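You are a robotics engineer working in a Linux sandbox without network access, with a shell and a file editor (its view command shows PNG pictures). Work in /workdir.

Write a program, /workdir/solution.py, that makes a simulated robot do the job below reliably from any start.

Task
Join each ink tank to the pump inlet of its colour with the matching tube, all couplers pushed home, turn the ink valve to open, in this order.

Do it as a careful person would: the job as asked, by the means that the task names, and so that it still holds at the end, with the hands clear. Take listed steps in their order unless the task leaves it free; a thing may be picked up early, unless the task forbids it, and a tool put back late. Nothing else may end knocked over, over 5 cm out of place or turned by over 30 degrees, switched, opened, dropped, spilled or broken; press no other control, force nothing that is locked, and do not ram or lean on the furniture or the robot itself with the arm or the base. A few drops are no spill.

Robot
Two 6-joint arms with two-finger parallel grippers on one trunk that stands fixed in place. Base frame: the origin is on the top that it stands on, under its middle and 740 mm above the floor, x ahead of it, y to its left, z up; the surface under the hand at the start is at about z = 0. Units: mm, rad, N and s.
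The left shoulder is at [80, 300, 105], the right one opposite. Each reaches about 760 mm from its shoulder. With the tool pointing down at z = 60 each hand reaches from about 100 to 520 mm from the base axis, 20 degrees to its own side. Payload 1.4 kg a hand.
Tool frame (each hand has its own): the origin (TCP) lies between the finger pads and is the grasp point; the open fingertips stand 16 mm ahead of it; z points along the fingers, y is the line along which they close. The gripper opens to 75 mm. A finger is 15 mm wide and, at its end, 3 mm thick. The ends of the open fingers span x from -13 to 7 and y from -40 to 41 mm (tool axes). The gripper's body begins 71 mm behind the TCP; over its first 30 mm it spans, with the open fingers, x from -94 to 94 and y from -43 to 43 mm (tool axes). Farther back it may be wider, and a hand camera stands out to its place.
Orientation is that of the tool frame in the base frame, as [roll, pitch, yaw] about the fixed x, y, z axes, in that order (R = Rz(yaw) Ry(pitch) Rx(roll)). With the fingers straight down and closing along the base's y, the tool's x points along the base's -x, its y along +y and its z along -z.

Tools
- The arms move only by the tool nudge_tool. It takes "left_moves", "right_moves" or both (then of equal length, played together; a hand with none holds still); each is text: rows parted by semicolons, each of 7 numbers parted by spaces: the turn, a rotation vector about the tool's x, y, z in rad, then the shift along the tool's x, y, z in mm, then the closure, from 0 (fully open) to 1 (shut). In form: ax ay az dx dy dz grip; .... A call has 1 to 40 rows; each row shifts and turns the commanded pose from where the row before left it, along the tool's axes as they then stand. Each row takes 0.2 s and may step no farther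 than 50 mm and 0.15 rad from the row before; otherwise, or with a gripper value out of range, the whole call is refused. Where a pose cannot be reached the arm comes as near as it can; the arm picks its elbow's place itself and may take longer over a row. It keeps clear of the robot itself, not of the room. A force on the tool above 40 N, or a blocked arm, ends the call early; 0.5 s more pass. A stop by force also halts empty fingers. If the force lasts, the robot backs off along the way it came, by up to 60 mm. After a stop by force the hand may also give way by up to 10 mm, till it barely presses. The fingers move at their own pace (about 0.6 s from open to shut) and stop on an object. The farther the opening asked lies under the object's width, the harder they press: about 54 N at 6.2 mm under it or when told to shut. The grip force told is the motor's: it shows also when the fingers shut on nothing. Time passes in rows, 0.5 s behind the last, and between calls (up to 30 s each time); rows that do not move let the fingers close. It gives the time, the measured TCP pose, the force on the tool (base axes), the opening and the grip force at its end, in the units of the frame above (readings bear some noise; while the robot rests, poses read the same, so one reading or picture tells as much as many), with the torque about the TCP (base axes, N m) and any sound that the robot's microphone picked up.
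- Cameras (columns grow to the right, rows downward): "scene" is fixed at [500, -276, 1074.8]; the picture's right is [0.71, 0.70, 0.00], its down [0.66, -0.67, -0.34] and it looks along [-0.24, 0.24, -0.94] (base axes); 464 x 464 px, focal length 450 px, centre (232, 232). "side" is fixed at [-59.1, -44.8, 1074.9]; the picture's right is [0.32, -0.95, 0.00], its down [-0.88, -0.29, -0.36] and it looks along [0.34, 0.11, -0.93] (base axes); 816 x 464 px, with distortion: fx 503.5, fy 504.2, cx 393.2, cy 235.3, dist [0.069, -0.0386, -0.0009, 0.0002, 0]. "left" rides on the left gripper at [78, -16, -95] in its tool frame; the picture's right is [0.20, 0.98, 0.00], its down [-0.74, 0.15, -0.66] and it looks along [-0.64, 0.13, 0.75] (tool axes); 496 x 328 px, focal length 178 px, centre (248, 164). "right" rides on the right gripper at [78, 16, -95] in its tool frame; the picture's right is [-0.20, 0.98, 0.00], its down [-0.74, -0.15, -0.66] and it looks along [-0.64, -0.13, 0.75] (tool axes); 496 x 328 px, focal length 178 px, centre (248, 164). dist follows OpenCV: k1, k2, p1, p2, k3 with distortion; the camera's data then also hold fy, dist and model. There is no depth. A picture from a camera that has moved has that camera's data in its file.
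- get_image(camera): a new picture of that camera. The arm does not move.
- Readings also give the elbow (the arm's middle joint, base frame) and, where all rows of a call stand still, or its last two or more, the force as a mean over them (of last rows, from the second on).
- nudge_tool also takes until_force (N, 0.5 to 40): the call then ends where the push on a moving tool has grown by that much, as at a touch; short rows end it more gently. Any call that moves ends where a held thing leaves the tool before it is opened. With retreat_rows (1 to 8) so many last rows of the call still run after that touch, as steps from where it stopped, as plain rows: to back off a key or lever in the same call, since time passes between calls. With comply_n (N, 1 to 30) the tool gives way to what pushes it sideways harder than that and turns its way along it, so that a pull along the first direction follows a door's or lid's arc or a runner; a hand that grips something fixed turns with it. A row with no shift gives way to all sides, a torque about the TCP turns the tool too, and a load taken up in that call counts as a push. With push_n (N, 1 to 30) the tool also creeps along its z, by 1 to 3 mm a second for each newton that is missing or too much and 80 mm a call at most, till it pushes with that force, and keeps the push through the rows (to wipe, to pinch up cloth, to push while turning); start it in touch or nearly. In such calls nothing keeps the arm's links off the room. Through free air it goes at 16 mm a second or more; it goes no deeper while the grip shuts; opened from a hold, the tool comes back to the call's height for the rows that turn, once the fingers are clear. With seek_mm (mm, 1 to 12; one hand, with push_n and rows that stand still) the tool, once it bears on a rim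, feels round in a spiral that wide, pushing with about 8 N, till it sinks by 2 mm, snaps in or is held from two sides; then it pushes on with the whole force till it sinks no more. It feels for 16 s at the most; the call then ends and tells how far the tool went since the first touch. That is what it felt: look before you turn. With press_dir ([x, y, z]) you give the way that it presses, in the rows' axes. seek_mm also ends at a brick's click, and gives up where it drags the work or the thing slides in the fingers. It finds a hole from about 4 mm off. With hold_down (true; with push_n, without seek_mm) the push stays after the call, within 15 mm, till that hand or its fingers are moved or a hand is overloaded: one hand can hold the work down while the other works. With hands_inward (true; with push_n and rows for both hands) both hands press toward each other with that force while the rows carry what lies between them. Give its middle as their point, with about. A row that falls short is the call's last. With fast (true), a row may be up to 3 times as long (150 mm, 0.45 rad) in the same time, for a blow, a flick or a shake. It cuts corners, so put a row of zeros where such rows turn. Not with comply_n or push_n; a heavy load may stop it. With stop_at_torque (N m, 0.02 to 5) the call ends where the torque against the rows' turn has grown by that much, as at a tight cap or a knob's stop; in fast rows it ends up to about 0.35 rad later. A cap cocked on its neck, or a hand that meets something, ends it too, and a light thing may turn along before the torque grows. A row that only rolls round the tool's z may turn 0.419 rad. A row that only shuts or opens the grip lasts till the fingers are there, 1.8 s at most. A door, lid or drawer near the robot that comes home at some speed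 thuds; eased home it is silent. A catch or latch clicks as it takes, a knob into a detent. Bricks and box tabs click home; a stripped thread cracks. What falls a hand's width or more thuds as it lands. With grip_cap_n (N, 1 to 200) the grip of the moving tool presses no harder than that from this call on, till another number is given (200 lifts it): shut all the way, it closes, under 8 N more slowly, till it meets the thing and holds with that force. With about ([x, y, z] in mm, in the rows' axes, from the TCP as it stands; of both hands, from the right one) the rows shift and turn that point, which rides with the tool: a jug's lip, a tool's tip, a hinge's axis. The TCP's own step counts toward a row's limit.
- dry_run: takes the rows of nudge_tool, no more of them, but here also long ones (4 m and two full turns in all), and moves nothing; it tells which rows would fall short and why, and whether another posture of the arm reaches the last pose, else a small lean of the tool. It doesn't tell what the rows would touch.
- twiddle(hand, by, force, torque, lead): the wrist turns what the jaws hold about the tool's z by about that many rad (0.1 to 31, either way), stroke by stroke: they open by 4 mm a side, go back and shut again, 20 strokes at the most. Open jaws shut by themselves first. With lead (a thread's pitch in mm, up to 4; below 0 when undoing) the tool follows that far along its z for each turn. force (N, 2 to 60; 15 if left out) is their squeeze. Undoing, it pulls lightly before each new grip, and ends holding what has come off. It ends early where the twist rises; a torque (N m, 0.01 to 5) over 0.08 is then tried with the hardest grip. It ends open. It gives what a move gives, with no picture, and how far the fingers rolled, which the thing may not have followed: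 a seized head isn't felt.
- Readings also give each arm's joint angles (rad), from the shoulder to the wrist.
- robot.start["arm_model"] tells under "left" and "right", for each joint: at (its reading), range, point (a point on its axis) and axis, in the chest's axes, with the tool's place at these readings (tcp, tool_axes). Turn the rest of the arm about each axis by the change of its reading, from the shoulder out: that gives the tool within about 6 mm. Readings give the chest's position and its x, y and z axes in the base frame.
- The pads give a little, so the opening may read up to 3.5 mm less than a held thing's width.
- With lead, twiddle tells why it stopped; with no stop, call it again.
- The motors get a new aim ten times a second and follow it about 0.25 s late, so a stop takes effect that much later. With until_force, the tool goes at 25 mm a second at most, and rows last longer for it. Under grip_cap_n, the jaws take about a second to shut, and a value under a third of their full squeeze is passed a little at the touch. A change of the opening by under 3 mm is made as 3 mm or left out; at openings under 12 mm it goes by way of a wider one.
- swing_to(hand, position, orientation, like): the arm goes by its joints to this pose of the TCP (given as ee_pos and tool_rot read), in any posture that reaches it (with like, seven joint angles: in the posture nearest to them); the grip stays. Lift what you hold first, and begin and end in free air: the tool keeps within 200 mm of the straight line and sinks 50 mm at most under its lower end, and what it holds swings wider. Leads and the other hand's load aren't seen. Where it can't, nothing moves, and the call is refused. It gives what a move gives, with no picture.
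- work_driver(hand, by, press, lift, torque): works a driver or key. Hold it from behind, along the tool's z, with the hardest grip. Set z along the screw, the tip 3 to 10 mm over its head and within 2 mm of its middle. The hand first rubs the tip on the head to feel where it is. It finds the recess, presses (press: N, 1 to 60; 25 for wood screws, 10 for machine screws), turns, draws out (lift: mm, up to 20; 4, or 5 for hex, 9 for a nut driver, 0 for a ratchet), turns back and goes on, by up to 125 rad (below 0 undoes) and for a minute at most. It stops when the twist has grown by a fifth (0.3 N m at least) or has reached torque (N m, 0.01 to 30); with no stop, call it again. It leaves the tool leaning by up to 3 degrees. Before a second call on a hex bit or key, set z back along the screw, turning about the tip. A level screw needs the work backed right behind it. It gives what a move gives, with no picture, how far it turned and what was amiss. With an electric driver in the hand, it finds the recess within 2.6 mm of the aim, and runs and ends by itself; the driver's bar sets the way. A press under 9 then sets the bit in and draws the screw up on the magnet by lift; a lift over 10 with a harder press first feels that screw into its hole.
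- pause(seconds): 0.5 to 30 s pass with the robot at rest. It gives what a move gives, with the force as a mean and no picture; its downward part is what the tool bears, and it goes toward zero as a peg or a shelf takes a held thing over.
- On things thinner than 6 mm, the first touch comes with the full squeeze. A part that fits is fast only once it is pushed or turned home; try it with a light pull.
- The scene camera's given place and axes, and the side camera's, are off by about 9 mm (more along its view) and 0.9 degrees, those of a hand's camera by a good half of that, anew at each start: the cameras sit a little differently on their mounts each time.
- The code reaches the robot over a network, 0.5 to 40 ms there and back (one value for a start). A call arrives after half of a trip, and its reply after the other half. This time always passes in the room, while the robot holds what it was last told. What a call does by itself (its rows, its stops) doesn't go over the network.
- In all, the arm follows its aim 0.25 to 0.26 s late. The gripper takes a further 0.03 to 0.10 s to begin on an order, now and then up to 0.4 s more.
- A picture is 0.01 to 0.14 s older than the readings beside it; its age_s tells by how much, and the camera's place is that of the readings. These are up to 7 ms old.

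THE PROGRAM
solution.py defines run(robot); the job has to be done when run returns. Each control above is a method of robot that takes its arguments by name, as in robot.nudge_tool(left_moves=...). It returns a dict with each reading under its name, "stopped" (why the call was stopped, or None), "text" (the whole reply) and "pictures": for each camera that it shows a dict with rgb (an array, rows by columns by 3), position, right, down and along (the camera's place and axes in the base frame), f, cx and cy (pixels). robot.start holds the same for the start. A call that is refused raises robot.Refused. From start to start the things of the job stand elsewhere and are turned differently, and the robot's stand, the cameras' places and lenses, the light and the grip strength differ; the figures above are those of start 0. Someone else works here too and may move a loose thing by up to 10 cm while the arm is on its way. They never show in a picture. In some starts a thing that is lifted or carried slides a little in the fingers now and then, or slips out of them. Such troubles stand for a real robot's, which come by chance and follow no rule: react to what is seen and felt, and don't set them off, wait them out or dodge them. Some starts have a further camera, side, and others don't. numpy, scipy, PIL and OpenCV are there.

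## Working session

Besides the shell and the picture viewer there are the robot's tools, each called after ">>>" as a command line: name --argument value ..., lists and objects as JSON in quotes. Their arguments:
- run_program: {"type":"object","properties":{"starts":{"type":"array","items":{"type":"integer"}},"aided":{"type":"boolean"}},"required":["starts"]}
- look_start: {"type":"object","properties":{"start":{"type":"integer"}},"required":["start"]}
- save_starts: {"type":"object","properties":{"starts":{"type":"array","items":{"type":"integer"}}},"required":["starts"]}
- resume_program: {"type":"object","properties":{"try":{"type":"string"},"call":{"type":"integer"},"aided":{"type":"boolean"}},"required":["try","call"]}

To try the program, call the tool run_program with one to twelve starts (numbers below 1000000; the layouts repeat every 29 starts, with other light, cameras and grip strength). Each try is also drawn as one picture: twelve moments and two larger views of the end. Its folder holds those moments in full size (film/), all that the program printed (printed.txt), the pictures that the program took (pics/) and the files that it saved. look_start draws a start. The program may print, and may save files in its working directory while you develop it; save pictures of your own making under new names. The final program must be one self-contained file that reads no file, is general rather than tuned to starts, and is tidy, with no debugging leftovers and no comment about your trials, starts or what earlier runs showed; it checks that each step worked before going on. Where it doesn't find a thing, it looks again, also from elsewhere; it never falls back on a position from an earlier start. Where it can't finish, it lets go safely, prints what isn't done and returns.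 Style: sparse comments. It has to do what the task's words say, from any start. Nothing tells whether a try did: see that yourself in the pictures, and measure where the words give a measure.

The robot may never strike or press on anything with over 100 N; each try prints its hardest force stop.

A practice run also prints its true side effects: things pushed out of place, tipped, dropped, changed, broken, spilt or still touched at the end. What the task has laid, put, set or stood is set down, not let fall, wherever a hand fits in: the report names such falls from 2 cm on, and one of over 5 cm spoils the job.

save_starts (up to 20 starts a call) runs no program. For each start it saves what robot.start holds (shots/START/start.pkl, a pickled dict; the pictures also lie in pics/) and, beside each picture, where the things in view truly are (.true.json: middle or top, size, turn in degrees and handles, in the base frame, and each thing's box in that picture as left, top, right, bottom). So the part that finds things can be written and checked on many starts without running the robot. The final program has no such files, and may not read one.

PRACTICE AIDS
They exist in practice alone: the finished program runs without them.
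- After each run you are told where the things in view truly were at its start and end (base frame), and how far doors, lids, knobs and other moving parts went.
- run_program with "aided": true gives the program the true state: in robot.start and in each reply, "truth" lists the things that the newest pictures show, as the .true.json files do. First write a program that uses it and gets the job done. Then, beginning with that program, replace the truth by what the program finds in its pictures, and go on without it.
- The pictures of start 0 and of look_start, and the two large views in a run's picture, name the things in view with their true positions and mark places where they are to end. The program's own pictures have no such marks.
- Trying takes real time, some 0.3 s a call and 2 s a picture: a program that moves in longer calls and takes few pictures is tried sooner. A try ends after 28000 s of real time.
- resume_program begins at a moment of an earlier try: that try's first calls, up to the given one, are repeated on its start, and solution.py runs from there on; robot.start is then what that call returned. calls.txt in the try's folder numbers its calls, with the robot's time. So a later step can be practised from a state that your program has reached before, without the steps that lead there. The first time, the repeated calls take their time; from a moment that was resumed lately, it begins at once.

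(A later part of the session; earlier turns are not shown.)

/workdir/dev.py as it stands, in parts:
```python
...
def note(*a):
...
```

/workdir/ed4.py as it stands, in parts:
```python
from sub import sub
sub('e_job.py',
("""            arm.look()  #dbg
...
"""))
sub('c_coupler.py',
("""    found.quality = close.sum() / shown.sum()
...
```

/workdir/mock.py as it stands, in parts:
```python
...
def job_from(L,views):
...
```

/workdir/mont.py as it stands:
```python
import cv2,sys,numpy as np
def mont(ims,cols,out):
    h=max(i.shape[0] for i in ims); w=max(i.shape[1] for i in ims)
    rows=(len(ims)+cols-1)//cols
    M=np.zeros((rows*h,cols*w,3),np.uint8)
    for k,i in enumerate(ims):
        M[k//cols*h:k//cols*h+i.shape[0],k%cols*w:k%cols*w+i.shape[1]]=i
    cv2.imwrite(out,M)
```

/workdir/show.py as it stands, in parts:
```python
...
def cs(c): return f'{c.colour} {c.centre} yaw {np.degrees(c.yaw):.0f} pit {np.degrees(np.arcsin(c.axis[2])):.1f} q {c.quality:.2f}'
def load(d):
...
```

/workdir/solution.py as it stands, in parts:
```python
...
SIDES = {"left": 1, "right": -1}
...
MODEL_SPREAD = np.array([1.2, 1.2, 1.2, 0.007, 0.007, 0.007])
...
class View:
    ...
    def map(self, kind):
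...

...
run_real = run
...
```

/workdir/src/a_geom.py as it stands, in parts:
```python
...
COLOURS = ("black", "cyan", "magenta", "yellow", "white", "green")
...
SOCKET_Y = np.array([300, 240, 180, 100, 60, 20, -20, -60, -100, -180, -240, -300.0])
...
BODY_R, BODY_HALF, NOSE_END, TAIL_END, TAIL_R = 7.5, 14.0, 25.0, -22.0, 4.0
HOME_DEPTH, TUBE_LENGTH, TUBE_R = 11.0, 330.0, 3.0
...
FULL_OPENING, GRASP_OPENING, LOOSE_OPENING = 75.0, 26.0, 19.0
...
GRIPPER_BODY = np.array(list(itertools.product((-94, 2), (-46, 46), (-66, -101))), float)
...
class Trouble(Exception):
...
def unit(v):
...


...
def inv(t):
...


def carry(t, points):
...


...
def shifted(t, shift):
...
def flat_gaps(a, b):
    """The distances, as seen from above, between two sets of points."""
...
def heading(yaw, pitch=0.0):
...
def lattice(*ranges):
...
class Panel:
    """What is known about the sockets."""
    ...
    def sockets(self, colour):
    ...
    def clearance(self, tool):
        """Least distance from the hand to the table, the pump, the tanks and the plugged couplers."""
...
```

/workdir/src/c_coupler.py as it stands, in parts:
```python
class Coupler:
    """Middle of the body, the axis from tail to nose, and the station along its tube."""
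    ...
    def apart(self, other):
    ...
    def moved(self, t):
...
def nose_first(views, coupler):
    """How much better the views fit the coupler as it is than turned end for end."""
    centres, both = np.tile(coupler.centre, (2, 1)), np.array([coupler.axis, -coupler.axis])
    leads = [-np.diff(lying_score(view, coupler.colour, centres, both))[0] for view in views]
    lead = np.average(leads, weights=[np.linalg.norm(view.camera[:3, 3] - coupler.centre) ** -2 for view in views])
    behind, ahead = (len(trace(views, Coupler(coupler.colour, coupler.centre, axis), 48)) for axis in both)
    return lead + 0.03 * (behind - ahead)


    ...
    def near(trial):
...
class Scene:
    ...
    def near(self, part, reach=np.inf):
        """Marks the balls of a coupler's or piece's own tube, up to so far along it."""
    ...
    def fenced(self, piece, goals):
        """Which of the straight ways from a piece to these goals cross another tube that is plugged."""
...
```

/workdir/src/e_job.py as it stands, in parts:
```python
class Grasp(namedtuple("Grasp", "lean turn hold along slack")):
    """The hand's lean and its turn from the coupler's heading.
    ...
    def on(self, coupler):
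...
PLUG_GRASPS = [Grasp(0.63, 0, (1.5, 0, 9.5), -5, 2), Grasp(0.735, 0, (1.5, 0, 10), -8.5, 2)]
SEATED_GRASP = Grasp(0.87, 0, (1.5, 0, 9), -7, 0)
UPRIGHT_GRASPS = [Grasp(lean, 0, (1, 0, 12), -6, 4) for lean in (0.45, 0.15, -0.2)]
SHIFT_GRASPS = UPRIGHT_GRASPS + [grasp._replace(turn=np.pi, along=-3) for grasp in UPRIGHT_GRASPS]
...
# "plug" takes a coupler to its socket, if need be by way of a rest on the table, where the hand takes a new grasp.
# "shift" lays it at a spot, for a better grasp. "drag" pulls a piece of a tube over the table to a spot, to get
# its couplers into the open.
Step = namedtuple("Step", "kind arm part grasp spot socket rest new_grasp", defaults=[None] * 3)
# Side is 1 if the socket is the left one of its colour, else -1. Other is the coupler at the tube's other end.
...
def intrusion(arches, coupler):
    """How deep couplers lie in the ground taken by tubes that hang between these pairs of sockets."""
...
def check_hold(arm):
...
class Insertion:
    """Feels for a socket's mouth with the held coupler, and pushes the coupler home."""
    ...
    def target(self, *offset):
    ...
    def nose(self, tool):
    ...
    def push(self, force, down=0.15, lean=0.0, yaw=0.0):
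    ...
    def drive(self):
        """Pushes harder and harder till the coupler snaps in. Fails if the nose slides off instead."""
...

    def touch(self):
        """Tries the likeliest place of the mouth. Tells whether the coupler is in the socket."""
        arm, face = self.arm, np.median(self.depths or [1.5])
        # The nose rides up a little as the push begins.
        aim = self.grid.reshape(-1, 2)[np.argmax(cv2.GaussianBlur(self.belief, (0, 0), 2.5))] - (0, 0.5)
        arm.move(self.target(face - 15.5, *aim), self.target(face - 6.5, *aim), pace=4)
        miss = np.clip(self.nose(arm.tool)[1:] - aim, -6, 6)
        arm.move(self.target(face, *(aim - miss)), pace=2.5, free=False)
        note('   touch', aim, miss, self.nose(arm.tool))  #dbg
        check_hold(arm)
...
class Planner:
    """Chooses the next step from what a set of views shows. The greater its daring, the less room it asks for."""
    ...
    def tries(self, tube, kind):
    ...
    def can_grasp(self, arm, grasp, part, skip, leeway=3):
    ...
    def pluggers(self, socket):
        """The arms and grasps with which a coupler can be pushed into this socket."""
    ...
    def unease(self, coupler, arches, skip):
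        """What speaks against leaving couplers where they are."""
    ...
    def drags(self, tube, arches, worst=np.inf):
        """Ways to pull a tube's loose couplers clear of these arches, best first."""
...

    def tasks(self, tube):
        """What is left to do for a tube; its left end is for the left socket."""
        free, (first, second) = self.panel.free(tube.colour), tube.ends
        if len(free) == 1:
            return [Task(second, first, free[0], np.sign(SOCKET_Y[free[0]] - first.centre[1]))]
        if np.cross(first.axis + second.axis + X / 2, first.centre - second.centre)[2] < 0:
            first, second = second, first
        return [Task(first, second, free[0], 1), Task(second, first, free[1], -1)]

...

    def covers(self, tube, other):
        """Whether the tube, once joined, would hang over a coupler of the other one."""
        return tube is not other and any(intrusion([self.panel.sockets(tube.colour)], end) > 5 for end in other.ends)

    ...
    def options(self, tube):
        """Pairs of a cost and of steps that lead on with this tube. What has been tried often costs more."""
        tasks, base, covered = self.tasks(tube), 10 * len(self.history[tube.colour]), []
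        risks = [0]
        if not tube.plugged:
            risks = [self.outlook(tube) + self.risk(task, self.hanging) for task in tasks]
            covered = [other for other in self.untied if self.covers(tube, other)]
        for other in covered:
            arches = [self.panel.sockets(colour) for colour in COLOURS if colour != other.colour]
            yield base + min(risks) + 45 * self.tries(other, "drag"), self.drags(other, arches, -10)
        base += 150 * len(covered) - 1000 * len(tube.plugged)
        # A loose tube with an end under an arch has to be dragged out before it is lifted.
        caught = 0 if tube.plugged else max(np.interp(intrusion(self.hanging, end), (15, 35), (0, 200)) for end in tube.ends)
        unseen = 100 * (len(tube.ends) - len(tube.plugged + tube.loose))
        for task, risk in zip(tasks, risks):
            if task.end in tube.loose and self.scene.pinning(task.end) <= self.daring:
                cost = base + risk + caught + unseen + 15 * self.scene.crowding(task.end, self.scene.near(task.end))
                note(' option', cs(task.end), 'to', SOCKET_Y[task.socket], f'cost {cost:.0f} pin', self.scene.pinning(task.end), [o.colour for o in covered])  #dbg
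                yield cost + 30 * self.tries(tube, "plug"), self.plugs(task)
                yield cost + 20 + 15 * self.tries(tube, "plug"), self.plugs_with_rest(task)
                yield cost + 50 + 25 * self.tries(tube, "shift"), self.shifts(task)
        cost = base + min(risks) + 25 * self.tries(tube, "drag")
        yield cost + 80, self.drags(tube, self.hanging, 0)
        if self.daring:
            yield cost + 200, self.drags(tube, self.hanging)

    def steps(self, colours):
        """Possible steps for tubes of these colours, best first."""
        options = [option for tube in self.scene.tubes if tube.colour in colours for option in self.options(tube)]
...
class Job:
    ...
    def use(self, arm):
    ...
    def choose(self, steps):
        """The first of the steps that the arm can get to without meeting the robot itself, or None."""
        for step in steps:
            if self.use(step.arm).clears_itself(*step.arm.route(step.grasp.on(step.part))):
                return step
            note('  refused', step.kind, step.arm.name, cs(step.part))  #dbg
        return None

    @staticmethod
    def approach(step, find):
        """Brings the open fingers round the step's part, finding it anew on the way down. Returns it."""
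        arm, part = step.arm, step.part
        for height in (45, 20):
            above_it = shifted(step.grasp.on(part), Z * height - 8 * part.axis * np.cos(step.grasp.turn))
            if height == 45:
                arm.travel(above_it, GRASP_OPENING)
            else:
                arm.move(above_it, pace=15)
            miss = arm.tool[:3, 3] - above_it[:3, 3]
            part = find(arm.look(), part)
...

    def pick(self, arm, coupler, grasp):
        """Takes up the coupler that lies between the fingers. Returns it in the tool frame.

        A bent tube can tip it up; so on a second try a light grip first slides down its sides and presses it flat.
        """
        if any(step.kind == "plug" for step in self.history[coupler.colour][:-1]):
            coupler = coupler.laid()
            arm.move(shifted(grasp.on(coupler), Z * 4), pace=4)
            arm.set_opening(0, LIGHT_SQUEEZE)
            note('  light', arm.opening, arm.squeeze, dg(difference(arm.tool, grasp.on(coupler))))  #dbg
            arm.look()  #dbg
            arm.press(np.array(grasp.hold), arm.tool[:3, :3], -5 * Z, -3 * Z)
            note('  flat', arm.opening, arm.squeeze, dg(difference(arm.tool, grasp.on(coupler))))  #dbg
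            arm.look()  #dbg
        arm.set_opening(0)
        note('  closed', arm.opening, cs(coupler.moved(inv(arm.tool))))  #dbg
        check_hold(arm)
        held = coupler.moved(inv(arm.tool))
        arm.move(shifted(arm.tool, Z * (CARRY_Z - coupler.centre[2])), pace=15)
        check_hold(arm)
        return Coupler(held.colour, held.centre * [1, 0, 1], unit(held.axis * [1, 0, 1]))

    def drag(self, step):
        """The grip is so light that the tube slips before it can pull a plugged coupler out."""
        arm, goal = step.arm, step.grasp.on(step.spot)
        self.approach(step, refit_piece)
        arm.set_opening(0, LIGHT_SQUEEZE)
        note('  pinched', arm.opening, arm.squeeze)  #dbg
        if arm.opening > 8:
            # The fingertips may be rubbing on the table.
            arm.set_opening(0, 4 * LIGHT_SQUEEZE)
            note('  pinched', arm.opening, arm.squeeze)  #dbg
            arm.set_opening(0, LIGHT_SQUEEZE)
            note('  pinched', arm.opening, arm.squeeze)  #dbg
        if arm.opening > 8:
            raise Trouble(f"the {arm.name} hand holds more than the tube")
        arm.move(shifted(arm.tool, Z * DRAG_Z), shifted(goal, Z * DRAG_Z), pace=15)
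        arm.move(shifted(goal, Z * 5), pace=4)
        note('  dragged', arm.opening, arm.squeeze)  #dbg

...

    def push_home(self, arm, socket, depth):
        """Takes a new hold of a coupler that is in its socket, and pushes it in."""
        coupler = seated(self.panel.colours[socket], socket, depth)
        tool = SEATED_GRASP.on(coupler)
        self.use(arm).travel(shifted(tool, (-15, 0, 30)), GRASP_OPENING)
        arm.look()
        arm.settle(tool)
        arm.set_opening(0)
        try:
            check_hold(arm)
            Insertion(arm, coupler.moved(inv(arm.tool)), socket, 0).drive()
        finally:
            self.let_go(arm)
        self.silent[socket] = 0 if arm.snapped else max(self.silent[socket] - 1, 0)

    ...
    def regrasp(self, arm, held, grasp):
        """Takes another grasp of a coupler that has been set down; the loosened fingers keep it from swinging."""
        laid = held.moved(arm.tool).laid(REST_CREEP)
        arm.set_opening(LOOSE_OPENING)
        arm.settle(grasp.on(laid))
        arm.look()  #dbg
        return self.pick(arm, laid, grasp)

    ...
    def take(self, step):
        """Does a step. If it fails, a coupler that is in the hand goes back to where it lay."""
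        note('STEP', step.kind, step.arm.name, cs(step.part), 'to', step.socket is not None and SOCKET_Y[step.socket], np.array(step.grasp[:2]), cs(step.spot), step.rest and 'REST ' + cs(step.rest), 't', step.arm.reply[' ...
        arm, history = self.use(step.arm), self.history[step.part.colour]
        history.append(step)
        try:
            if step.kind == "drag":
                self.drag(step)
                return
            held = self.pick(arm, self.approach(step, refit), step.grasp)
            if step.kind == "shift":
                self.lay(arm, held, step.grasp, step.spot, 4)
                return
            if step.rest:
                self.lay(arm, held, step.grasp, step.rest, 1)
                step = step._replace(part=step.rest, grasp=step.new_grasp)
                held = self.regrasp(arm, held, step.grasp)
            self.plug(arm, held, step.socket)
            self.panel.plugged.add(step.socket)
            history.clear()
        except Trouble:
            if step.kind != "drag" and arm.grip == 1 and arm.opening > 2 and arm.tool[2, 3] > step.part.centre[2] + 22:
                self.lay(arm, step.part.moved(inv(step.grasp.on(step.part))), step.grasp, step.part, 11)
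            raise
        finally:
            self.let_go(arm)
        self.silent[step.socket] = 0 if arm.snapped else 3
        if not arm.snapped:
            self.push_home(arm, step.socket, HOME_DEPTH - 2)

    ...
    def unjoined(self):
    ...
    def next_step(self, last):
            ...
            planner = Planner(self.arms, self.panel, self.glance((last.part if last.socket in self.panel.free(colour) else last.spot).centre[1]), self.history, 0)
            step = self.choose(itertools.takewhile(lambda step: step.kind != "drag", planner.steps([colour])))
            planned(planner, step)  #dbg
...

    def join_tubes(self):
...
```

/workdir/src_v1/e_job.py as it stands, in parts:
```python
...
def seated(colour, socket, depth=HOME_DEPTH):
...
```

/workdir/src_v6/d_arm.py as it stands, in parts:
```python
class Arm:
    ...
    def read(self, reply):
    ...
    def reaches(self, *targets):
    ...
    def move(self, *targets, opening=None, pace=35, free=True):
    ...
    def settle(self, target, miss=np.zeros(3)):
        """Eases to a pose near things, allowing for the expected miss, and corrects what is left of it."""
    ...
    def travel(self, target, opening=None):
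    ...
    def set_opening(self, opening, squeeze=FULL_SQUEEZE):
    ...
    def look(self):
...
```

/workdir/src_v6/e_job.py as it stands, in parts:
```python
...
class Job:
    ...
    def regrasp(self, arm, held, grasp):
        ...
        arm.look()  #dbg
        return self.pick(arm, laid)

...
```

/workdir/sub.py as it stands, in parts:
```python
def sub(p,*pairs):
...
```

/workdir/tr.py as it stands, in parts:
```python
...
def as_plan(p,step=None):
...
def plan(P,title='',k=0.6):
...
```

View /workdir/v/a.png

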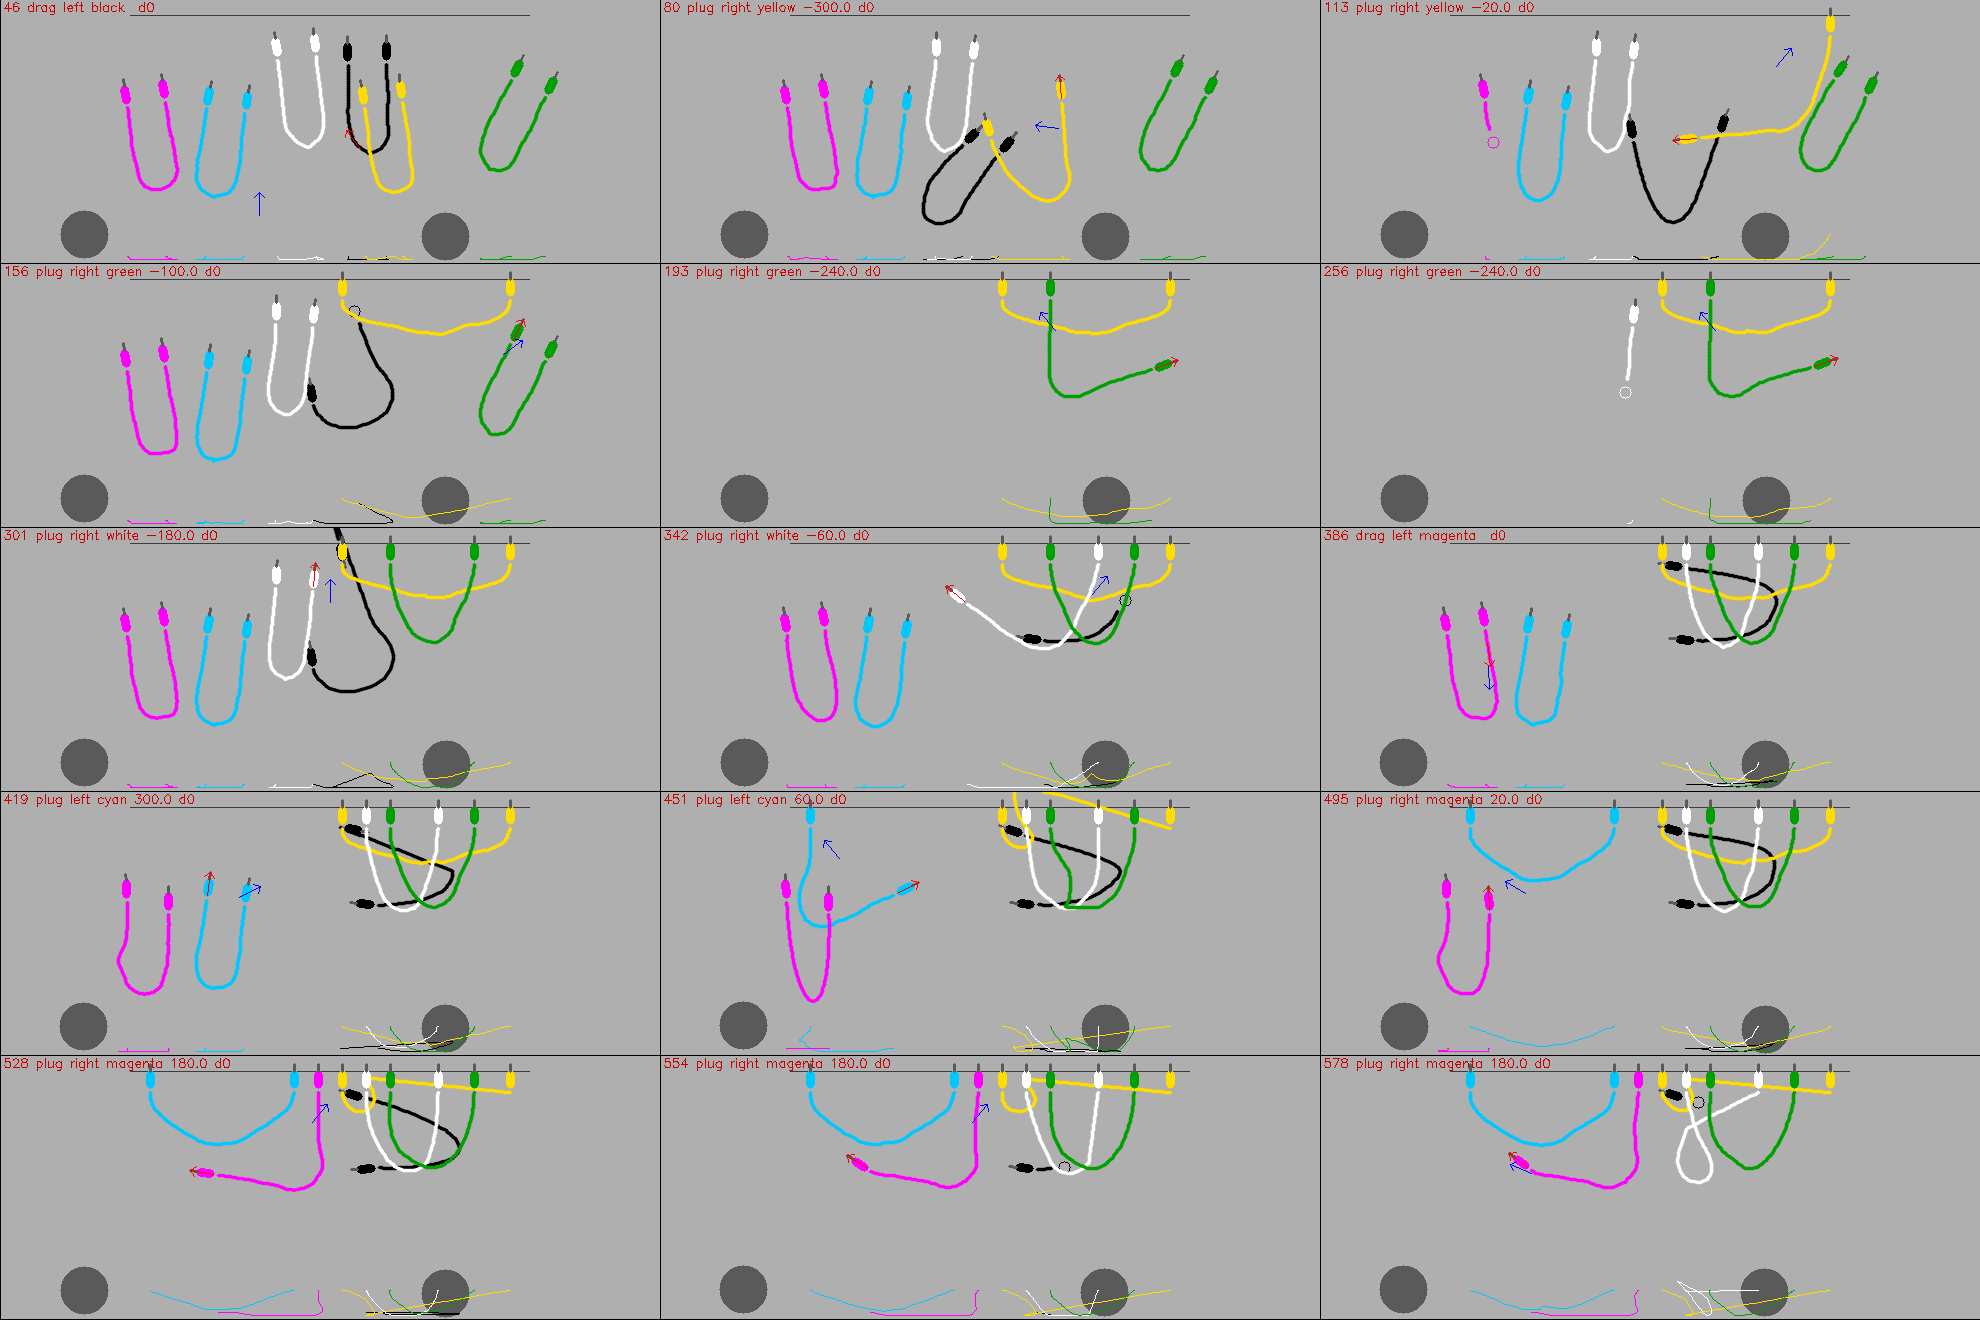

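```bash
cd /workdir && cp -r src src_v7 && cat > ed5.py <<'EOF'
from sub import sub
import re
s=open('src/e_job.py').read()
a=s.index('    def pick(self, arm, coupler, grasp):'); b=s.index('        arm.set_opening(0)\n        note(\'  closed\'')
s=s[:a]+'''    @staticmethod
    def pick(arm, coupler):
        """Takes up the coupler that lies between the fingers. Returns it in the tool frame."""
'''+s[b:]
open('src/e_job.py','w').write(s)
sub('e_job.py',
("return self.pick(arm, laid, grasp)","return self.pick(arm, laid)"),
('''# "shift" lays it at a spot, for a better grasp. "drag" pulls a piece of a tube over the table to a spot, to get
# its couplers into the open.
''','''# "shift" lays it at a spot, for a better grasp. "drag" draws a piece of a tube over the table to a spot, to get
# its couplers into the open; "pull" does so with a loose coupler, and "unplug" with a plugged one.
'''),
('''    def tasks(self, tube):
''','''    def pulls(self, tube):
        """Ways to get a tube that is caught at one end into the open by its other end, best first."""
        end, other = tube.ends if tube.plugged else sorted(tube.ends, key=lambda end: intrusion(self.hanging, end))
        socket, skip, rated = abs(SOCKET_Y - end.centre[1]).argmin(), self.scene.near(end), []
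        goals = lattice(np.arange(-320, -150, 20), end.centre[1] + np.arange(-210, 211, 30), (BODY_R,)).reshape(-1, 3)
        goals = goals[flat_gaps(goals, self.feet).min(1) > 175]
        if tube.plugged:
            holds = self.pluggers(socket)
        else:
            holds = self.holds(SHIFT_GRASPS, end, self.scene.near(end, 30)) if end in tube.loose else []
            goals = goals[~self.scene.fenced(end, goals)]
        for goal, turn in itertools.product(goals, (0, 0.6, -0.6) if holds else ()):
            spot = Coupler(end.colour, goal, heading(end.yaw + turn))
            # A taut tube must leave the coupler backwards, or it would kink.
            longest = 400 if spot.axis @ unit(goal - other.centre) > 0.3 else 270
            if spot.apart(end) > 60 and spot.apart(other) < longest:
                rated.append((max(intrusion(self.hanging, spot), -150) + self.unease(spot, [], skip) + 20 * abs(turn), spot))
        for _, spot in sorted(rated, key=lambda entry: entry[0])[:150]:
            for arm, grasp in holds:
                if self.can_grasp(arm, grasp, spot, skip):
                    yield Step("unplug" if tube.plugged else "pull", arm, end, grasp, spot, socket)
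                    break

    def tasks(self, tube):
'''),
('''        for other in covered:
            arches = [self.panel.sockets(colour) for colour in COLOURS if colour != other.colour]
            yield base + min(risks) + 45 * self.tries(other, "drag"), self.drags(other, arches, -10)
''','''        for other in covered:
            yield base + min(risks) + 45 * self.tries(other, "drag"), self.drags(other, self.arches_beside(other), -10)
'''),
('''        # A loose tube with an end under an arch has to be dragged out before it is lifted.
''','''        # A loose tube with an end under an arch is dragged out before it is lifted, and before more arches hang.
'''),
('''        unseen = 100 * (len(tube.ends)''','''        if caught > 100:
            yield 100 * self.tries(tube, "drag"), self.drags(tube, self.arches_beside(tube), -30)
        unseen = 100 * (len(tube.ends)'''),
('''            yield cost + 200, self.drags(tube, self.hanging)
''','''            yield cost + 200, self.drags(tube, self.hanging)
        if caught > 100 or self.daring == 2:
            yield base + min(risks) + (140 if caught else 300) + 60 * self.tries(tube, "pull"), self.pulls(tube)
'''),
('''    def covers(self, tube, other):
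''','''    def arches_beside(self, tube):
        return [self.panel.sockets(colour) for colour in COLOURS if colour != tube.colour]

    def covers(self, tube, other):
'''),
('''        arm, goal = step.arm, step.grasp.on(step.spot)
        self.approach(step, refit_piece)
''','''        arm, goal = step.arm, step.grasp.on(step.spot)
        find, width = (refit, 17) if step.kind == "pull" else (refit_piece, 8)
        self.approach(step, find)
'''),
('''        if arm.opening > 8:
            # The''','''        if arm.opening > width:
            # The'''),
('''        if arm.opening > 8:
            raise''','''        if arm.opening > width:
            raise'''),
('''    def push_home(self, arm, socket, depth):
        """Takes a new hold of a coupler that is in its socket, and pushes it in."""
        coupler = seated(self.panel.colours[socket], socket, depth)
        tool = SEATED_GRASP.on(coupler)
        self.use(arm).travel(shifted(tool, (-15, 0, 30)), GRASP_OPENING)
        arm.look()
        arm.settle(tool)
        arm.set_opening(0)
        try:
            check_hold(arm)
            Insertion(arm, coupler.moved(inv(arm.tool)), socket, 0).drive()
        finally:
''','''    def seize(self, arm, grasp, socket, depth):
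        """Takes hold of a coupler that is in its socket."""
        coupler = seated(self.panel.colours[socket], socket, depth)
        self.use(arm).travel(shifted(grasp.on(coupler), (-15, 0, 30)), GRASP_OPENING)
        arm.look()
        arm.settle(grasp.on(coupler))
        arm.set_opening(0)
        check_hold(arm)
        return Insertion(arm, coupler.moved(inv(arm.tool)), socket, 0)

    def push_home(self, arm, socket, depth):
        try:
            self.seize(arm, SEATED_GRASP, socket, depth).drive()
        finally:
'''),
('''    def touch(self):
''','''    def withdraw(self):
        """Pulls the coupler out of its socket. Returns it in the tool frame."""
        for force in (12, 15, 18, 22):
            self.push(-force, 0)
            if self.nose(self.arm.tool)[0] < -5:
                self.arm.move(self.target(-40, 0, 10), pace=8)
                return self.held
        self.push(0)
        raise Trouble(f"the {self.held.colour} coupler does not come out")

    def touch(self):
'''),
('''            if step.kind == "drag":
                self.drag(step)
                return
            held = self.pick(arm, self.approach(step, refit), step.grasp)
            if step.kind == "shift":
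''','''            if step.kind in ("drag", "pull"):
                self.drag(step)
                return
            if step.kind == "unplug":
                held = self.seize(arm, step.grasp, step.socket, HOME_DEPTH).withdraw()
                self.panel.plugged.discard(step.socket)
                step = step._replace(part=step.spot)
            else:
                held = self.pick(arm, self.approach(step, refit))
            if step.kind != "plug":
'''),
('''            if step.kind != "drag" and arm.grip == 1 and arm.opening > 2 and''','''            if step.kind not in ("drag", "pull") and arm.grip == 1 and arm.opening > 2 and'''),
('''lambda step: step.kind != "drag", planner''','''lambda step: step.kind in ("plug", "shift"), planner'''),
)
EOF
python3 ed5.py && ./build.sh && cat mock.py | head -50; cat mkres.py
```

```text
2106 solution.py
from show import *
import time
ST=pickle.load(open(sorted(glob.glob('shots/*/start.pkl'))[0],'rb'))
class Mock:
    start=ST
    def __init__(s): s.job=None; s.reply=dict(ST); s.reply.update(stopped=None,text='')
    def dry_run(s,**k): return dict(text='ok')
    def nudge_tool(s,**k):
        (key,rows),=k.items(); n=key.split('_')[0]; a=[a for a in s.job.arms if a.name==n][0]
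        T=a.chain.forward(a.command); q=a.q
        for r in rows.split(';'):
            v=np.array(r.split(),float); T=T@pose(rot(v[:3]),v[3:6]); q=a.chain.inverse(T,q,-1)
        j=np.zeros(7); j[a.chain.used]=q
        s.reply.update({n+'_ee_pos':T[:3,3],n+'_tool_rot':Rotation.from_matrix(T[:3,:3]).as_euler('xyz'),n+'_joint angles':j,n+'_opening':max(13.4,75*(1-v[6])),n+'_wrist_force':[0,0,0]})
        return s.reply
    def get_image(s,camera): return ST
def job_from(L,views):
    r=Mock(); j=Job(r); r.job=j
    for a in j.arms: a.model=[e for e in L if e['arm']==a.name][-1]['model'].copy(); a.sightings=[]
    j.panel.colours='cyan black magenta black cyan magenta yellow white green white green yellow'.split()
    j.views=[mk(e) for e in views]; j.panel.plugged|=views[-1].get('plugged',set())
    return j
"""mkres.py RUN N exp.py : builds solution.py that restores the state at picture call N, then runs exp(job, held)"""
from show import *
import base64,subprocess
L=load(sys.argv[1]); N=int(sys.argv[2]); ST=pickle.load(open(sorted(glob.glob('shots/*/start.pkl'))[0],'rb'))
import json
start={k:v for k,v in ST.items() if k not in('pictures','truth')}
start['pictures']={n:{k:v for k,v in ST['pictures'][n].items() if k!='rgb'} for n in SIDES}
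def plain(o):
    if isinstance(o,dict): return {k:plain(v) for k,v in o.items()}
    if isinstance(o,(list,tuple,set)): return [plain(v) for v in o]
    if isinstance(o,(np.ndarray,np.generic)): return o.tolist()
    return o
S=dict(start=start,arms={},N=N)
P=[e for e in L if e['n']<=N]
for n in SIDES:
    E=[e for e in P if e['arm']==n]; e=E[-1]; T=[x for x in E if x['tracked'] and not(x['opening']<20 and x['camera'][0,3]>-160)]
    S['arms'][n]=dict(model=e['model'],local=e['local'],mount=e['mount'],command=e['command'] if e is P[-1] else None,s=[(x['q'],x['camera']) for x in T[:8]+T[8:][-12:]])
S['plugged']=P[-1]['plugged']; S['arm']=P[-1]['arm']
M=[x for x in P if x['marks']]
if M: m=M[-1]; h=Coupler(*m['marks'][0]).moved(inv(m['camera']@inv(m['mount']))); S['held']=(h.colour,h.centre,h.axis)
code=f'''
import json
STATE=json.loads({json.dumps(plain(S))!r})
def experiment(robot):
    reply=robot.start; robot.start=STATE['start']; job=Job(robot); CALLS[0]=STATE['N']
    job.panel.colours='cyan black magenta black cyan magenta yellow white green white green yellow'.split(); job.panel.plugged|=set(STATE['plugged'])
    for a in job.arms:
        s=STATE['arms'][a.name]; a.model,a.local,a.mount=(np.array(s[k]) for k in('model','local','mount'))
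        a.sightings=[(np.array(q),np.array(c),np.diag(1/MODEL_SPREAD/1.3)) for q,c in s['s']]
    reply=robot.pause(seconds=0.5)
    for a in job.arms:
        s=STATE['arms'][a.name]; a.read(reply); a.command=a.q.copy() if s['command'] is None else np.array(s['command']); a.parked=a.name!=STATE['arm']
        a.grip=1.0 if a.opening<16 else 1-a.opening/75
    h=STATE.get('held'); held=h and Coupler(h[0],h[1],np.array(h[2]))
    exp(job,[a for a in job.arms if a.name==STATE['arm']][0],held)
'''
open('res.py','w').write(code+open(sys.argv[3]).read()); subprocess.run(['./build.sh','res.py'])
```

```bash
cd /workdir && cat > pl2.py <<'EOF'
from tr import *
import show
def go(run,a,b,daring=0,colours=None):
    L=load(run); V=[e for e in L if a<e['n']<=b and e['opening']>70]; j=job_from(L,V)
    t=time.process_time(); P=Planner(j.arms,j.panel,j.views,j.history,daring); t1=time.process_time()
    st=next(P.steps(colours or j.unjoined()),None)
    print(run,b,len(V),'scene %.1f plan %.1f'%(t1-t,time.process_time()-t1), st and (st.kind,st.arm.name,cs(st.part),st.socket,st.grasp[:2],cs(st.spot),st.rest and 'REST '+cs(st.rest)))
    return plan(as_plan(P,st),f'{run} {b}')
if __name__=='__main__':
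    mont([go(*a) for a in eval(sys.argv[1])],3,'v/a.png')
EOF
python3 pl2.py "[('030_start4',134,156),('030_start4',279,301),('030_start4',364,386),('032_start4',866,887),('032_start4',887,908),('032_start4',908,929,1),('032_start4',981,1002,0),('032_start4',1023,1044,1),('032_start4',1044,1065,2)]" | cut -c1-260
```

```text
030_start4 156 10 scene 2.7 plan 0.8 ('drag', 'right', 'black [-148.9  -82.4   12.2] yaw 39 pit 0.0 q 0.00', None, (0.15, 0), 'black [-260.    -2.4    3. ] yaw -4 pit 0.0 q 0.00', None)
030_start4 301 10 scene 2.6 plan 0.1 ('plug', 'right', 'white [-59.4  26.8   7.4] yaw -5 pit -0.0 q 4.65', 9, (0.45, 0), 'white [-75.   20.    7.5] yaw 41 pit 0.0 q 0.00', 'REST white [-85.    0.    7.5] yaw 0 pit 0.0 q 0.00')
030_start4 386 10 scene 1.8 plan 1.2 ('drag', 'left', 'magenta [-180.9  268.8    3. ] yaw -172 pit -0.0 q 0.00', None, (0.15, 3.141592653589793), 'magenta [-220.   268.8    3. ] yaw -176 pit 0.0 q 0.00', None)
032_start4 887 10 scene 1.0 plan 0.4 ('pull', 'right', 'black [-164.2  -56.4    7.6] yaw 88 pit -0.0 q 5.67', np.int64(7), (0.45, 0), 'black [-220.     3.6    7.5] yaw 88 pit 0.0 q 0.00', None)
032_start4 908 10 scene 1.0 plan 0.4 ('pull', 'right', 'black [-164.8  -56.6    8. ] yaw 88 pit 0.2 q 6.52', np.int64(7), (0.45, 0), 'black [-220.     3.4    7.5] yaw 88 pit 0.0 q 0.00', None)
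032_start4 929 10 scene 1.0 plan 0.4 ('pull', 'right', 'black [-164.6  -56.4    7.6] yaw 88 pit -0.0 q 3.31', np.int64(7), (0.45, 0), 'black [-220.     3.6    7.5] yaw 88 pit 0.0 q 0.00', None)
032_start4 1002 10 scene 1.0 plan 0.0 None
032_start4 1044 10 scene 1.0 plan 0.1 None
032_start4 1065 10 scene 1.0 plan 0.0 None
```

View /workdir/v/a.png

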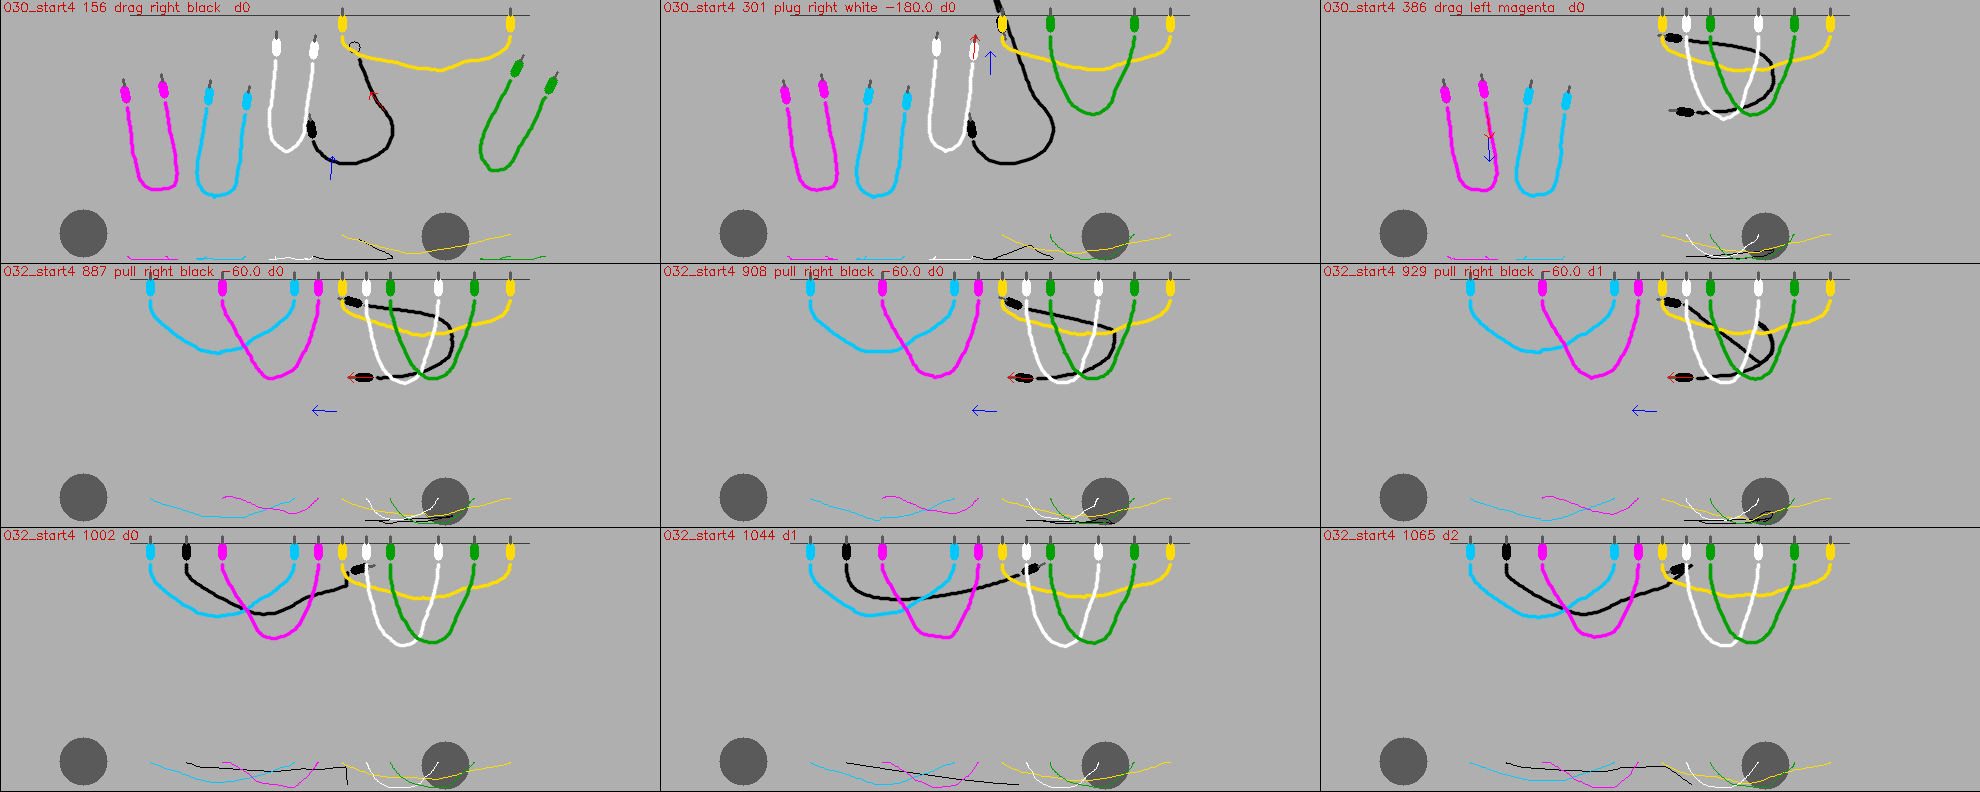

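```bash
cd /workdir && cat > t1.py <<'EOF'
from tr import *
L=load('032_start4'); V=[e for e in L if 1044<e['n']<=1065 and e['opening']>70]; j=job_from(L,V)
P=Planner(j.arms,j.panel,j.views,j.history,2)
T=[t for t in P.scene.tubes if t.colour=='black'][0]
print([cs(e) for e in T.ends], [(a.name,g.lean) for a,g in P.pluggers(1)], P.feet)
skip=P.scene.near(T.ends[0])
for arm,g in P.pluggers(1):
  for yaw in (0,0.6,-0.6,1.2,-1.2):
    print(arm.name,yaw)
    for x in range(-160,-300,-40):
        print(x,''.join('#' if P.can_grasp(arm,g,Coupler('black',(x,y,7.5),heading(yaw)),skip) else '.' for y in range(450,-100,-30)))
EOF
python3 t1.py
```

```text
['black [-14.  240.   44.8] yaw 0 pit 0.0 q 0.00', 'black [-43.5 -47.3   7.8] yaw 106 pit 0.2 q 1.16'] [] [[-364.3  410.4    0. ]
 [-370.2 -193.1    0. ]]
```

```bash
cd /workdir && cat >> t1.py <<'EOF'
for s in range(12): print(s,[(a.name,g.lean) for a,g in P.pluggers(s)])
for a in j.arms: print(a.name,np.round(a.model,3))
for e in L[::12]: print(e['n'],e['arm'],e['tracked'],np.round(e['model'][:9],3))
EOF
python3 t1.py
```

```text
['black [-14.  240.   44.8] yaw 0 pit 0.0 q 0.00', 'black [-43.5 -47.3   7.8] yaw 106 pit 0.2 q 1.16'] [] [[-364.3  410.4    0. ]
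 [-370.2 -193.1    0. ]]
0 []
1 []
2 []
3 [('right', 0.735), ('left', 0.735)]
4 []
5 []
6 []
7 []
8 []
9 []
10 []
11 []
left [   0.    -0.     0.     0.     0.    -0.    -4.6 -105.     0.     0.1   -0.2   -0.2    0.    -0.     0. ]
right [   0.     0.     0.     0.    -0.     0.    -4.8 -107.     0.     0.4    0.2   -0.3    0.    -0.     0. ]
577 left True [   0.     0.     0.     0.     0.    -0.    -5.  -105.2    0. ]
606 right True [  -0.     0.     0.     0.    -0.     0.    -5.6 -106.7    0. ]
647 right True [  -0.     0.     0.     0.    -0.     0.    -5.2 -107.7    0. ]
678 left True [   0.     0.     0.     0.     0.    -0.    -4.7 -105.1    0. ]
713 right True [  -0.     0.     0.     0.    -0.     0.    -5.5 -107.4    0. ]
745 left True [   0.    -0.     0.     0.     0.    -0.    -5.2 -104.5    0. ]
778 right False [  -0.     0.     0.     0.    -0.     0.    -5.7 -106.9    0. ]
812 left True [   0.     0.     0.     0.     0.    -0.    -4.9 -103.7    0. ]
847 right True [  -0.    -0.     0.     0.    -0.     0.    -5.9 -107.1    0. ]
883 left True [   0.     0.     0.     0.     0.    -0.    -4.8 -105.7    0. ]
908 right True [  -0.     0.     0.     0.    -0.     0.    -5.7 -107.6    0. ]
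933 left True [   0.     0.     0.     0.     0.    -0.    -5.  -105.3    0. ]
962 right True [  -0.     0.     0.     0.    -0.     0.    -5.2 -106.8    0. ]
996 left True [   0.     0.     0.     0.     0.    -0.    -4.7 -105.2    0. ]
1021 right True [  -0.     0.     0.     0.    -0.     0.    -5.4 -106.5    0. ]
1046 left True [   0.     0.     0.     0.     0.    -0.    -4.7 -105.1    0. ]
```

```bash
cd /workdir && sed -n '/^class Panel/,/^class Chain/p' src/a_geom.py
```

```text
class Panel:
    """What is known about the sockets."""

    def __init__(self):
        self.colours, self.plugged = ["any"] * len(SOCKET_Y), set()

    def sockets(self, colour):
        return [i for i, c in enumerate(self.colours) if c == colour]

    def free(self, colour):
        return [i for i in self.sockets(colour) if i not in self.plugged]

    def clearance(self, tool):
        """Least distance from the hand to the table, the pump, the tanks and the plugged couplers."""
        boxes = FURNITURE + [(socket_at(i) - (38, 8, 8), socket_at(i) + 8) for i in self.plugged]
        low, high = np.array(boxes).transpose(1, 0, 2)
        points = carry(tool, HAND)[:, None]
        return np.maximum(low - points, points - high).max(-1).min()

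    def hidden(self, points, eye):
        """Which points of the face the plugged couplers hide from the eye."""
        if not self.plugged:
            return np.zeros(len(points), bool)
        depths = np.arange(-1.0, -40, -6)[:, None, None]
        passing = points + (eye - points) * depths / eye[0]
        sockets = np.array([socket_at(i) for i in self.plugged])
        return (np.linalg.norm((passing[:, :, None] - sockets)[..., 1:], axis=-1) < BODY_R + 2).any((0, 2))


class Chain:
```

```bash
cd /workdir && cat > ed6.py <<'EOF'
from sub import sub
sub('e_job.py',
("""            holds = self.pluggers(socket)
        else:
""","""            grasp = PLUG_GRASPS[-1]
            holds = [(arm, grasp) for arm in self.arms if arm.reaches(grasp.on(end), shifted(grasp.on(end), (-60, 0, 50)))]
        else:
"""))
sub('c_coupler.py',
("""    return lead + 0.03 * (behind - ahead)
""","""    # Close to the face there is no room for a tube on that side.
    return lead + 0.03 * (behind - ahead) + max(coupler.centre[0] + 38, 0) * coupler.axis[0] / 5
"""))
EOF
python3 ed6.py; ./build.sh; cat > t1.py <<'EOF'
from tr import *
p=Panel()
for s in (0,1,3,5): print([round(p.clearance(g.on(seated('black',s))),1) for g in PLUG_GRASPS+[SEATED_GRASP]])
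EOF
python3 t1.py;  python3 pl2.py "[('030_start4',279,301),('032_start4',1044,1065,2)]" | cut -c1-260
```

```text
2108 solution.py
[np.float64(-14.4), np.float64(1.3), np.float64(12.1)]
[np.float64(-14.4), np.float64(1.3), np.float64(12.1)]
[np.float64(0.0), np.float64(11.5), np.float64(12.1)]
[np.float64(10.4), np.float64(14.4), np.float64(12.1)]
030_start4 301 10 scene 2.7 plan 0.1 ('plug', 'right', 'white [-59.4  26.8   7.4] yaw -5 pit -0.0 q 4.65', 9, (0.45, 0), 'white [-75.   20.    7.5] yaw 41 pit 0.0 q 0.00', 'REST white [-105.     0.     7.5] yaw -23 pit 0.0 q 0.00')
032_start4 1065 10 scene 1.0 plan 0.1 ('unplug', 'left', 'black [-14.  240.   44.8] yaw 0 pit 0.0 q 0.00', np.int64(1), (0.735, 0), 'black [-220.    30.     7.5] yaw 0 pit 0.0 q 0.00', None)
```

```bash
cd /workdir && sed -n '885,889p;1000,1004p' runs/032_start4/calls.txt | cut -c1-100; sed -n 29,70p dev.py; cat > t1.py <<'EOF'
from tr import *
p=Panel()
for l in (0.735,0.75,0.76,0.77,0.78):
    g=PLUG_GRASPS[-1]._replace(lean=l)
    print(l,p.clearance(g.on(seated('black',1))),p.clearance(g.on(Coupler('b',(-200,0,7.5),X))))
EOF
python3 t1.py
```

```text
885 1163.4 s get_image
886 1165.7 s nudge_tool
887 1165.8 s get_image
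888 1169.1 s nudge_tool
889 1169.2 s get_image
1000 1306.3 s get_image
1001 1308.6 s nudge_tool
1002 1308.6 s get_image
1003 1311.5 s nudge_tool
1004 1311.5 s get_image
class Cap(BaseException): pass
T0 = time.time(); CAP_REAL = 4200
class Proxy:
    def __init__(self, r): self.r = r; self.start = r.start; self.Refused = r.Refused
    def __getattr__(self, k):
        f = getattr(self.r, k)
        def g(**kw):
            CALLS[0] += 1
            if time.time() - T0 > CAP_REAL: raise Cap()
            return f(**kw)
        return g
run_real = run
def run(robot):
    t = time.time()
    try: (globals().get('experiment') or run_real)(Proxy(robot))
    except Cap: note('FAILED cap')
    except Exception: note(traceback.format_exc()); print('CRASH')
    finally: note('END', round(time.time() - t), 'cpu', round(time.process_time()), 'MB', resource.getrusage(0).ru_maxrss // 1024); dump()
0.735 1.2550896334550963 7.372547590491271
0.75 2.975148704136842 7.405769886698739
0.76 4.124819241761056 7.428680322778192
0.77 5.276727278815169 7.452197885765948
0.78 6.43075762545541 7.47632022392531
```

```bash
cd /workdir && cat > t1.py <<'EOF'
from tr import *
p=Panel()
for l in (0.63,0.735,0.77,0.8,0.83,0.87):
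    g=SEATED_GRASP._replace(lean=l)
    T=g.on(Coupler('b',(-200,0,7.5),X))
    print(l,p.clearance(g.on(seated('black',1))),p.clearance(T), carry(T,GRIPPER_BODY)[:,2].min())
EOF
python3 t1.py; grep -n "^HAND" -B3 -A6 src/a_geom.py | sed -n 12,40p
```

```text
0.63 -12.69392826167843 6.370945546959264 67.80749074444024
0.735 -0.9154975221828074 6.6307168370889435 62.802012927355676
0.77 3.0805920401878133 6.734287216155003 60.995232601507084
0.8 6.527367347613723 6.364631886303201 59.39432515558765
0.83 9.990766777561493 2.605787778386146 57.74671631979005
0.87 12.103151431001457 -2.390170159459121 55.47982657448734
185-    return np.vstack([points] + [part.reshape(-1, 3) for part in (body, camera, wrist)])
186-
187-
188:HAND = hand_points()
189-
190-
191-class Panel:
192-    """What is known about the sockets."""
193-
194-    def __init__(self):
```

```bash
cd /workdir && cat > ed7.py <<'EOF'
from sub import sub
sub('e_job.py',
("""            grasp = PLUG_GRASPS[-1]
            holds = [(arm, grasp) for arm in self.arms if arm.reaches(grasp.on(end), shifted(grasp.on(end), (-60, 0, 50)))]
""","""            tool = UNPLUG_GRASP.on(end)
            holds = [(arm, UNPLUG_GRASP) for arm in self.arms if arm.reaches(tool, shifted(tool, (-60, 0, 50)))]
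"""),
("""SEATED_GRASP = Grasp(0.87, 0, (1.5, 0, 9), -7, 0)
""","""SEATED_GRASP, UNPLUG_GRASP = (Grasp(lean, 0, (1.5, 0, 9), -7, 0) for lean in (0.87, 0.8))
"""))
EOF
python3 ed7.py; cat > mkres2.py <<'EOF'
"""mkres2.py exp.py RUN N [RUN N ...] : solution.py that resumes at any of these picture calls, or runs normally from t=0"""
from show import *
import subprocess,json
ST=pickle.load(open(sorted(glob.glob('shots/*/start.pkl'))[0],'rb'))
start={k:v for k,v in ST.items() if k not in('pictures','truth')}
start['pictures']={n:{k:v for k,v in ST['pictures'][n].items() if k!='rgb'} for n in SIDES}
def plain(o):
    if isinstance(o,dict): return {k:plain(v) for k,v in o.items()}
    if isinstance(o,(list,tuple,set)): return [plain(v) for v in o]
    if isinstance(o,(np.ndarray,np.generic)): return o.tolist()
    return o
ALL=[]
for run,N in zip(sys.argv[2::2],map(int,sys.argv[3::2])):
    L=load(run); S=dict(start=start,arms={},N=N)
    S['t']=[float(l.split()[1]) for l in open(f'runs/{run}/calls.txt') if l.split()[0]==str(N)][0]
    P=[e for e in L if e['n']<=N]
    for n in SIDES:
        E=[e for e in P if e['arm']==n]; e=E[-1]; T=[x for x in E if x['tracked'] and not(x['opening']<20 and x['camera'][0,3]>-160)]
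        S['arms'][n]=dict(model=e['model'],local=e['local'],mount=e['mount'],command=e['command'] if e is P[-1] else None,s=[(x['q'],x['camera']) for x in T[:8]+T[8:][-12:]])
    S['plugged']=P[-1]['plugged']; S['arm']=P[-1]['arm']; ALL.append(S)
code=f'''
import json
STATES=json.loads({json.dumps(plain(ALL))!r})
def experiment(robot):
    global T0
    if robot.start['t']<5: return run_real(robot)
    T0=time.time()
    STATE=min(STATES,key=lambda s:abs(s['t']-robot.start['t']))
    reply=robot.start; robot.start=STATE['start']; job=Job(robot); CALLS[0]=STATE['N']
    job.panel.colours='cyan black magenta black cyan magenta yellow white green white green yellow'.split(); job.panel.plugged|=set(STATE['plugged'])
    job.silent={{s:0 for s in range(12)}}
    for a in job.arms:
        s=STATE['arms'][a.name]; a.model,a.local,a.mount=(np.array(s[k]) for k in('model','local','mount'))
        a.sightings=[(np.array(q),np.array(c),np.diag(1/MODEL_SPREAD/1.3)) for q,c in s['s']]
    reply=robot.pause(seconds=0.5)
    for a in job.arms:
        s=STATE['arms'][a.name]; a.read(reply); a.command=a.q.copy() if s['command'] is None else np.array(s['command']); a.parked=a.name!=STATE['arm']
        a.grip=1.0 if a.opening<16 else 1-a.opening/75
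    exp(job,[a for a in job.arms if a.name==STATE['arm']][0],STATE['N'])
'''
open('res.py','w').write(code+open(sys.argv[1]).read()); subprocess.run(['./build.sh','res.py'])
EOF
cat > e11.py <<'EOF'
def exp(job,arm,N):
    global CAP_REAL
    CAP_REAL=2400
    job.join_tubes()
EOF
python3 mkres2.py e11.py 032_start4 887 032_start4 1002;  python3 pl2.py "[('032_start4',1044,1065,2)]" | cut -c1-260
```

```text
2131 solution.py
032_start4 1065 10 scene 1.1 plan 0.1 ('unplug', 'left', 'black [-14.  240.   44.8] yaw 0 pit 0.0 q 0.00', np.int64(1), (0.8, 0), 'black [-200.    30.     7.5] yaw 0 pit 0.0 q 0.00', None)
```

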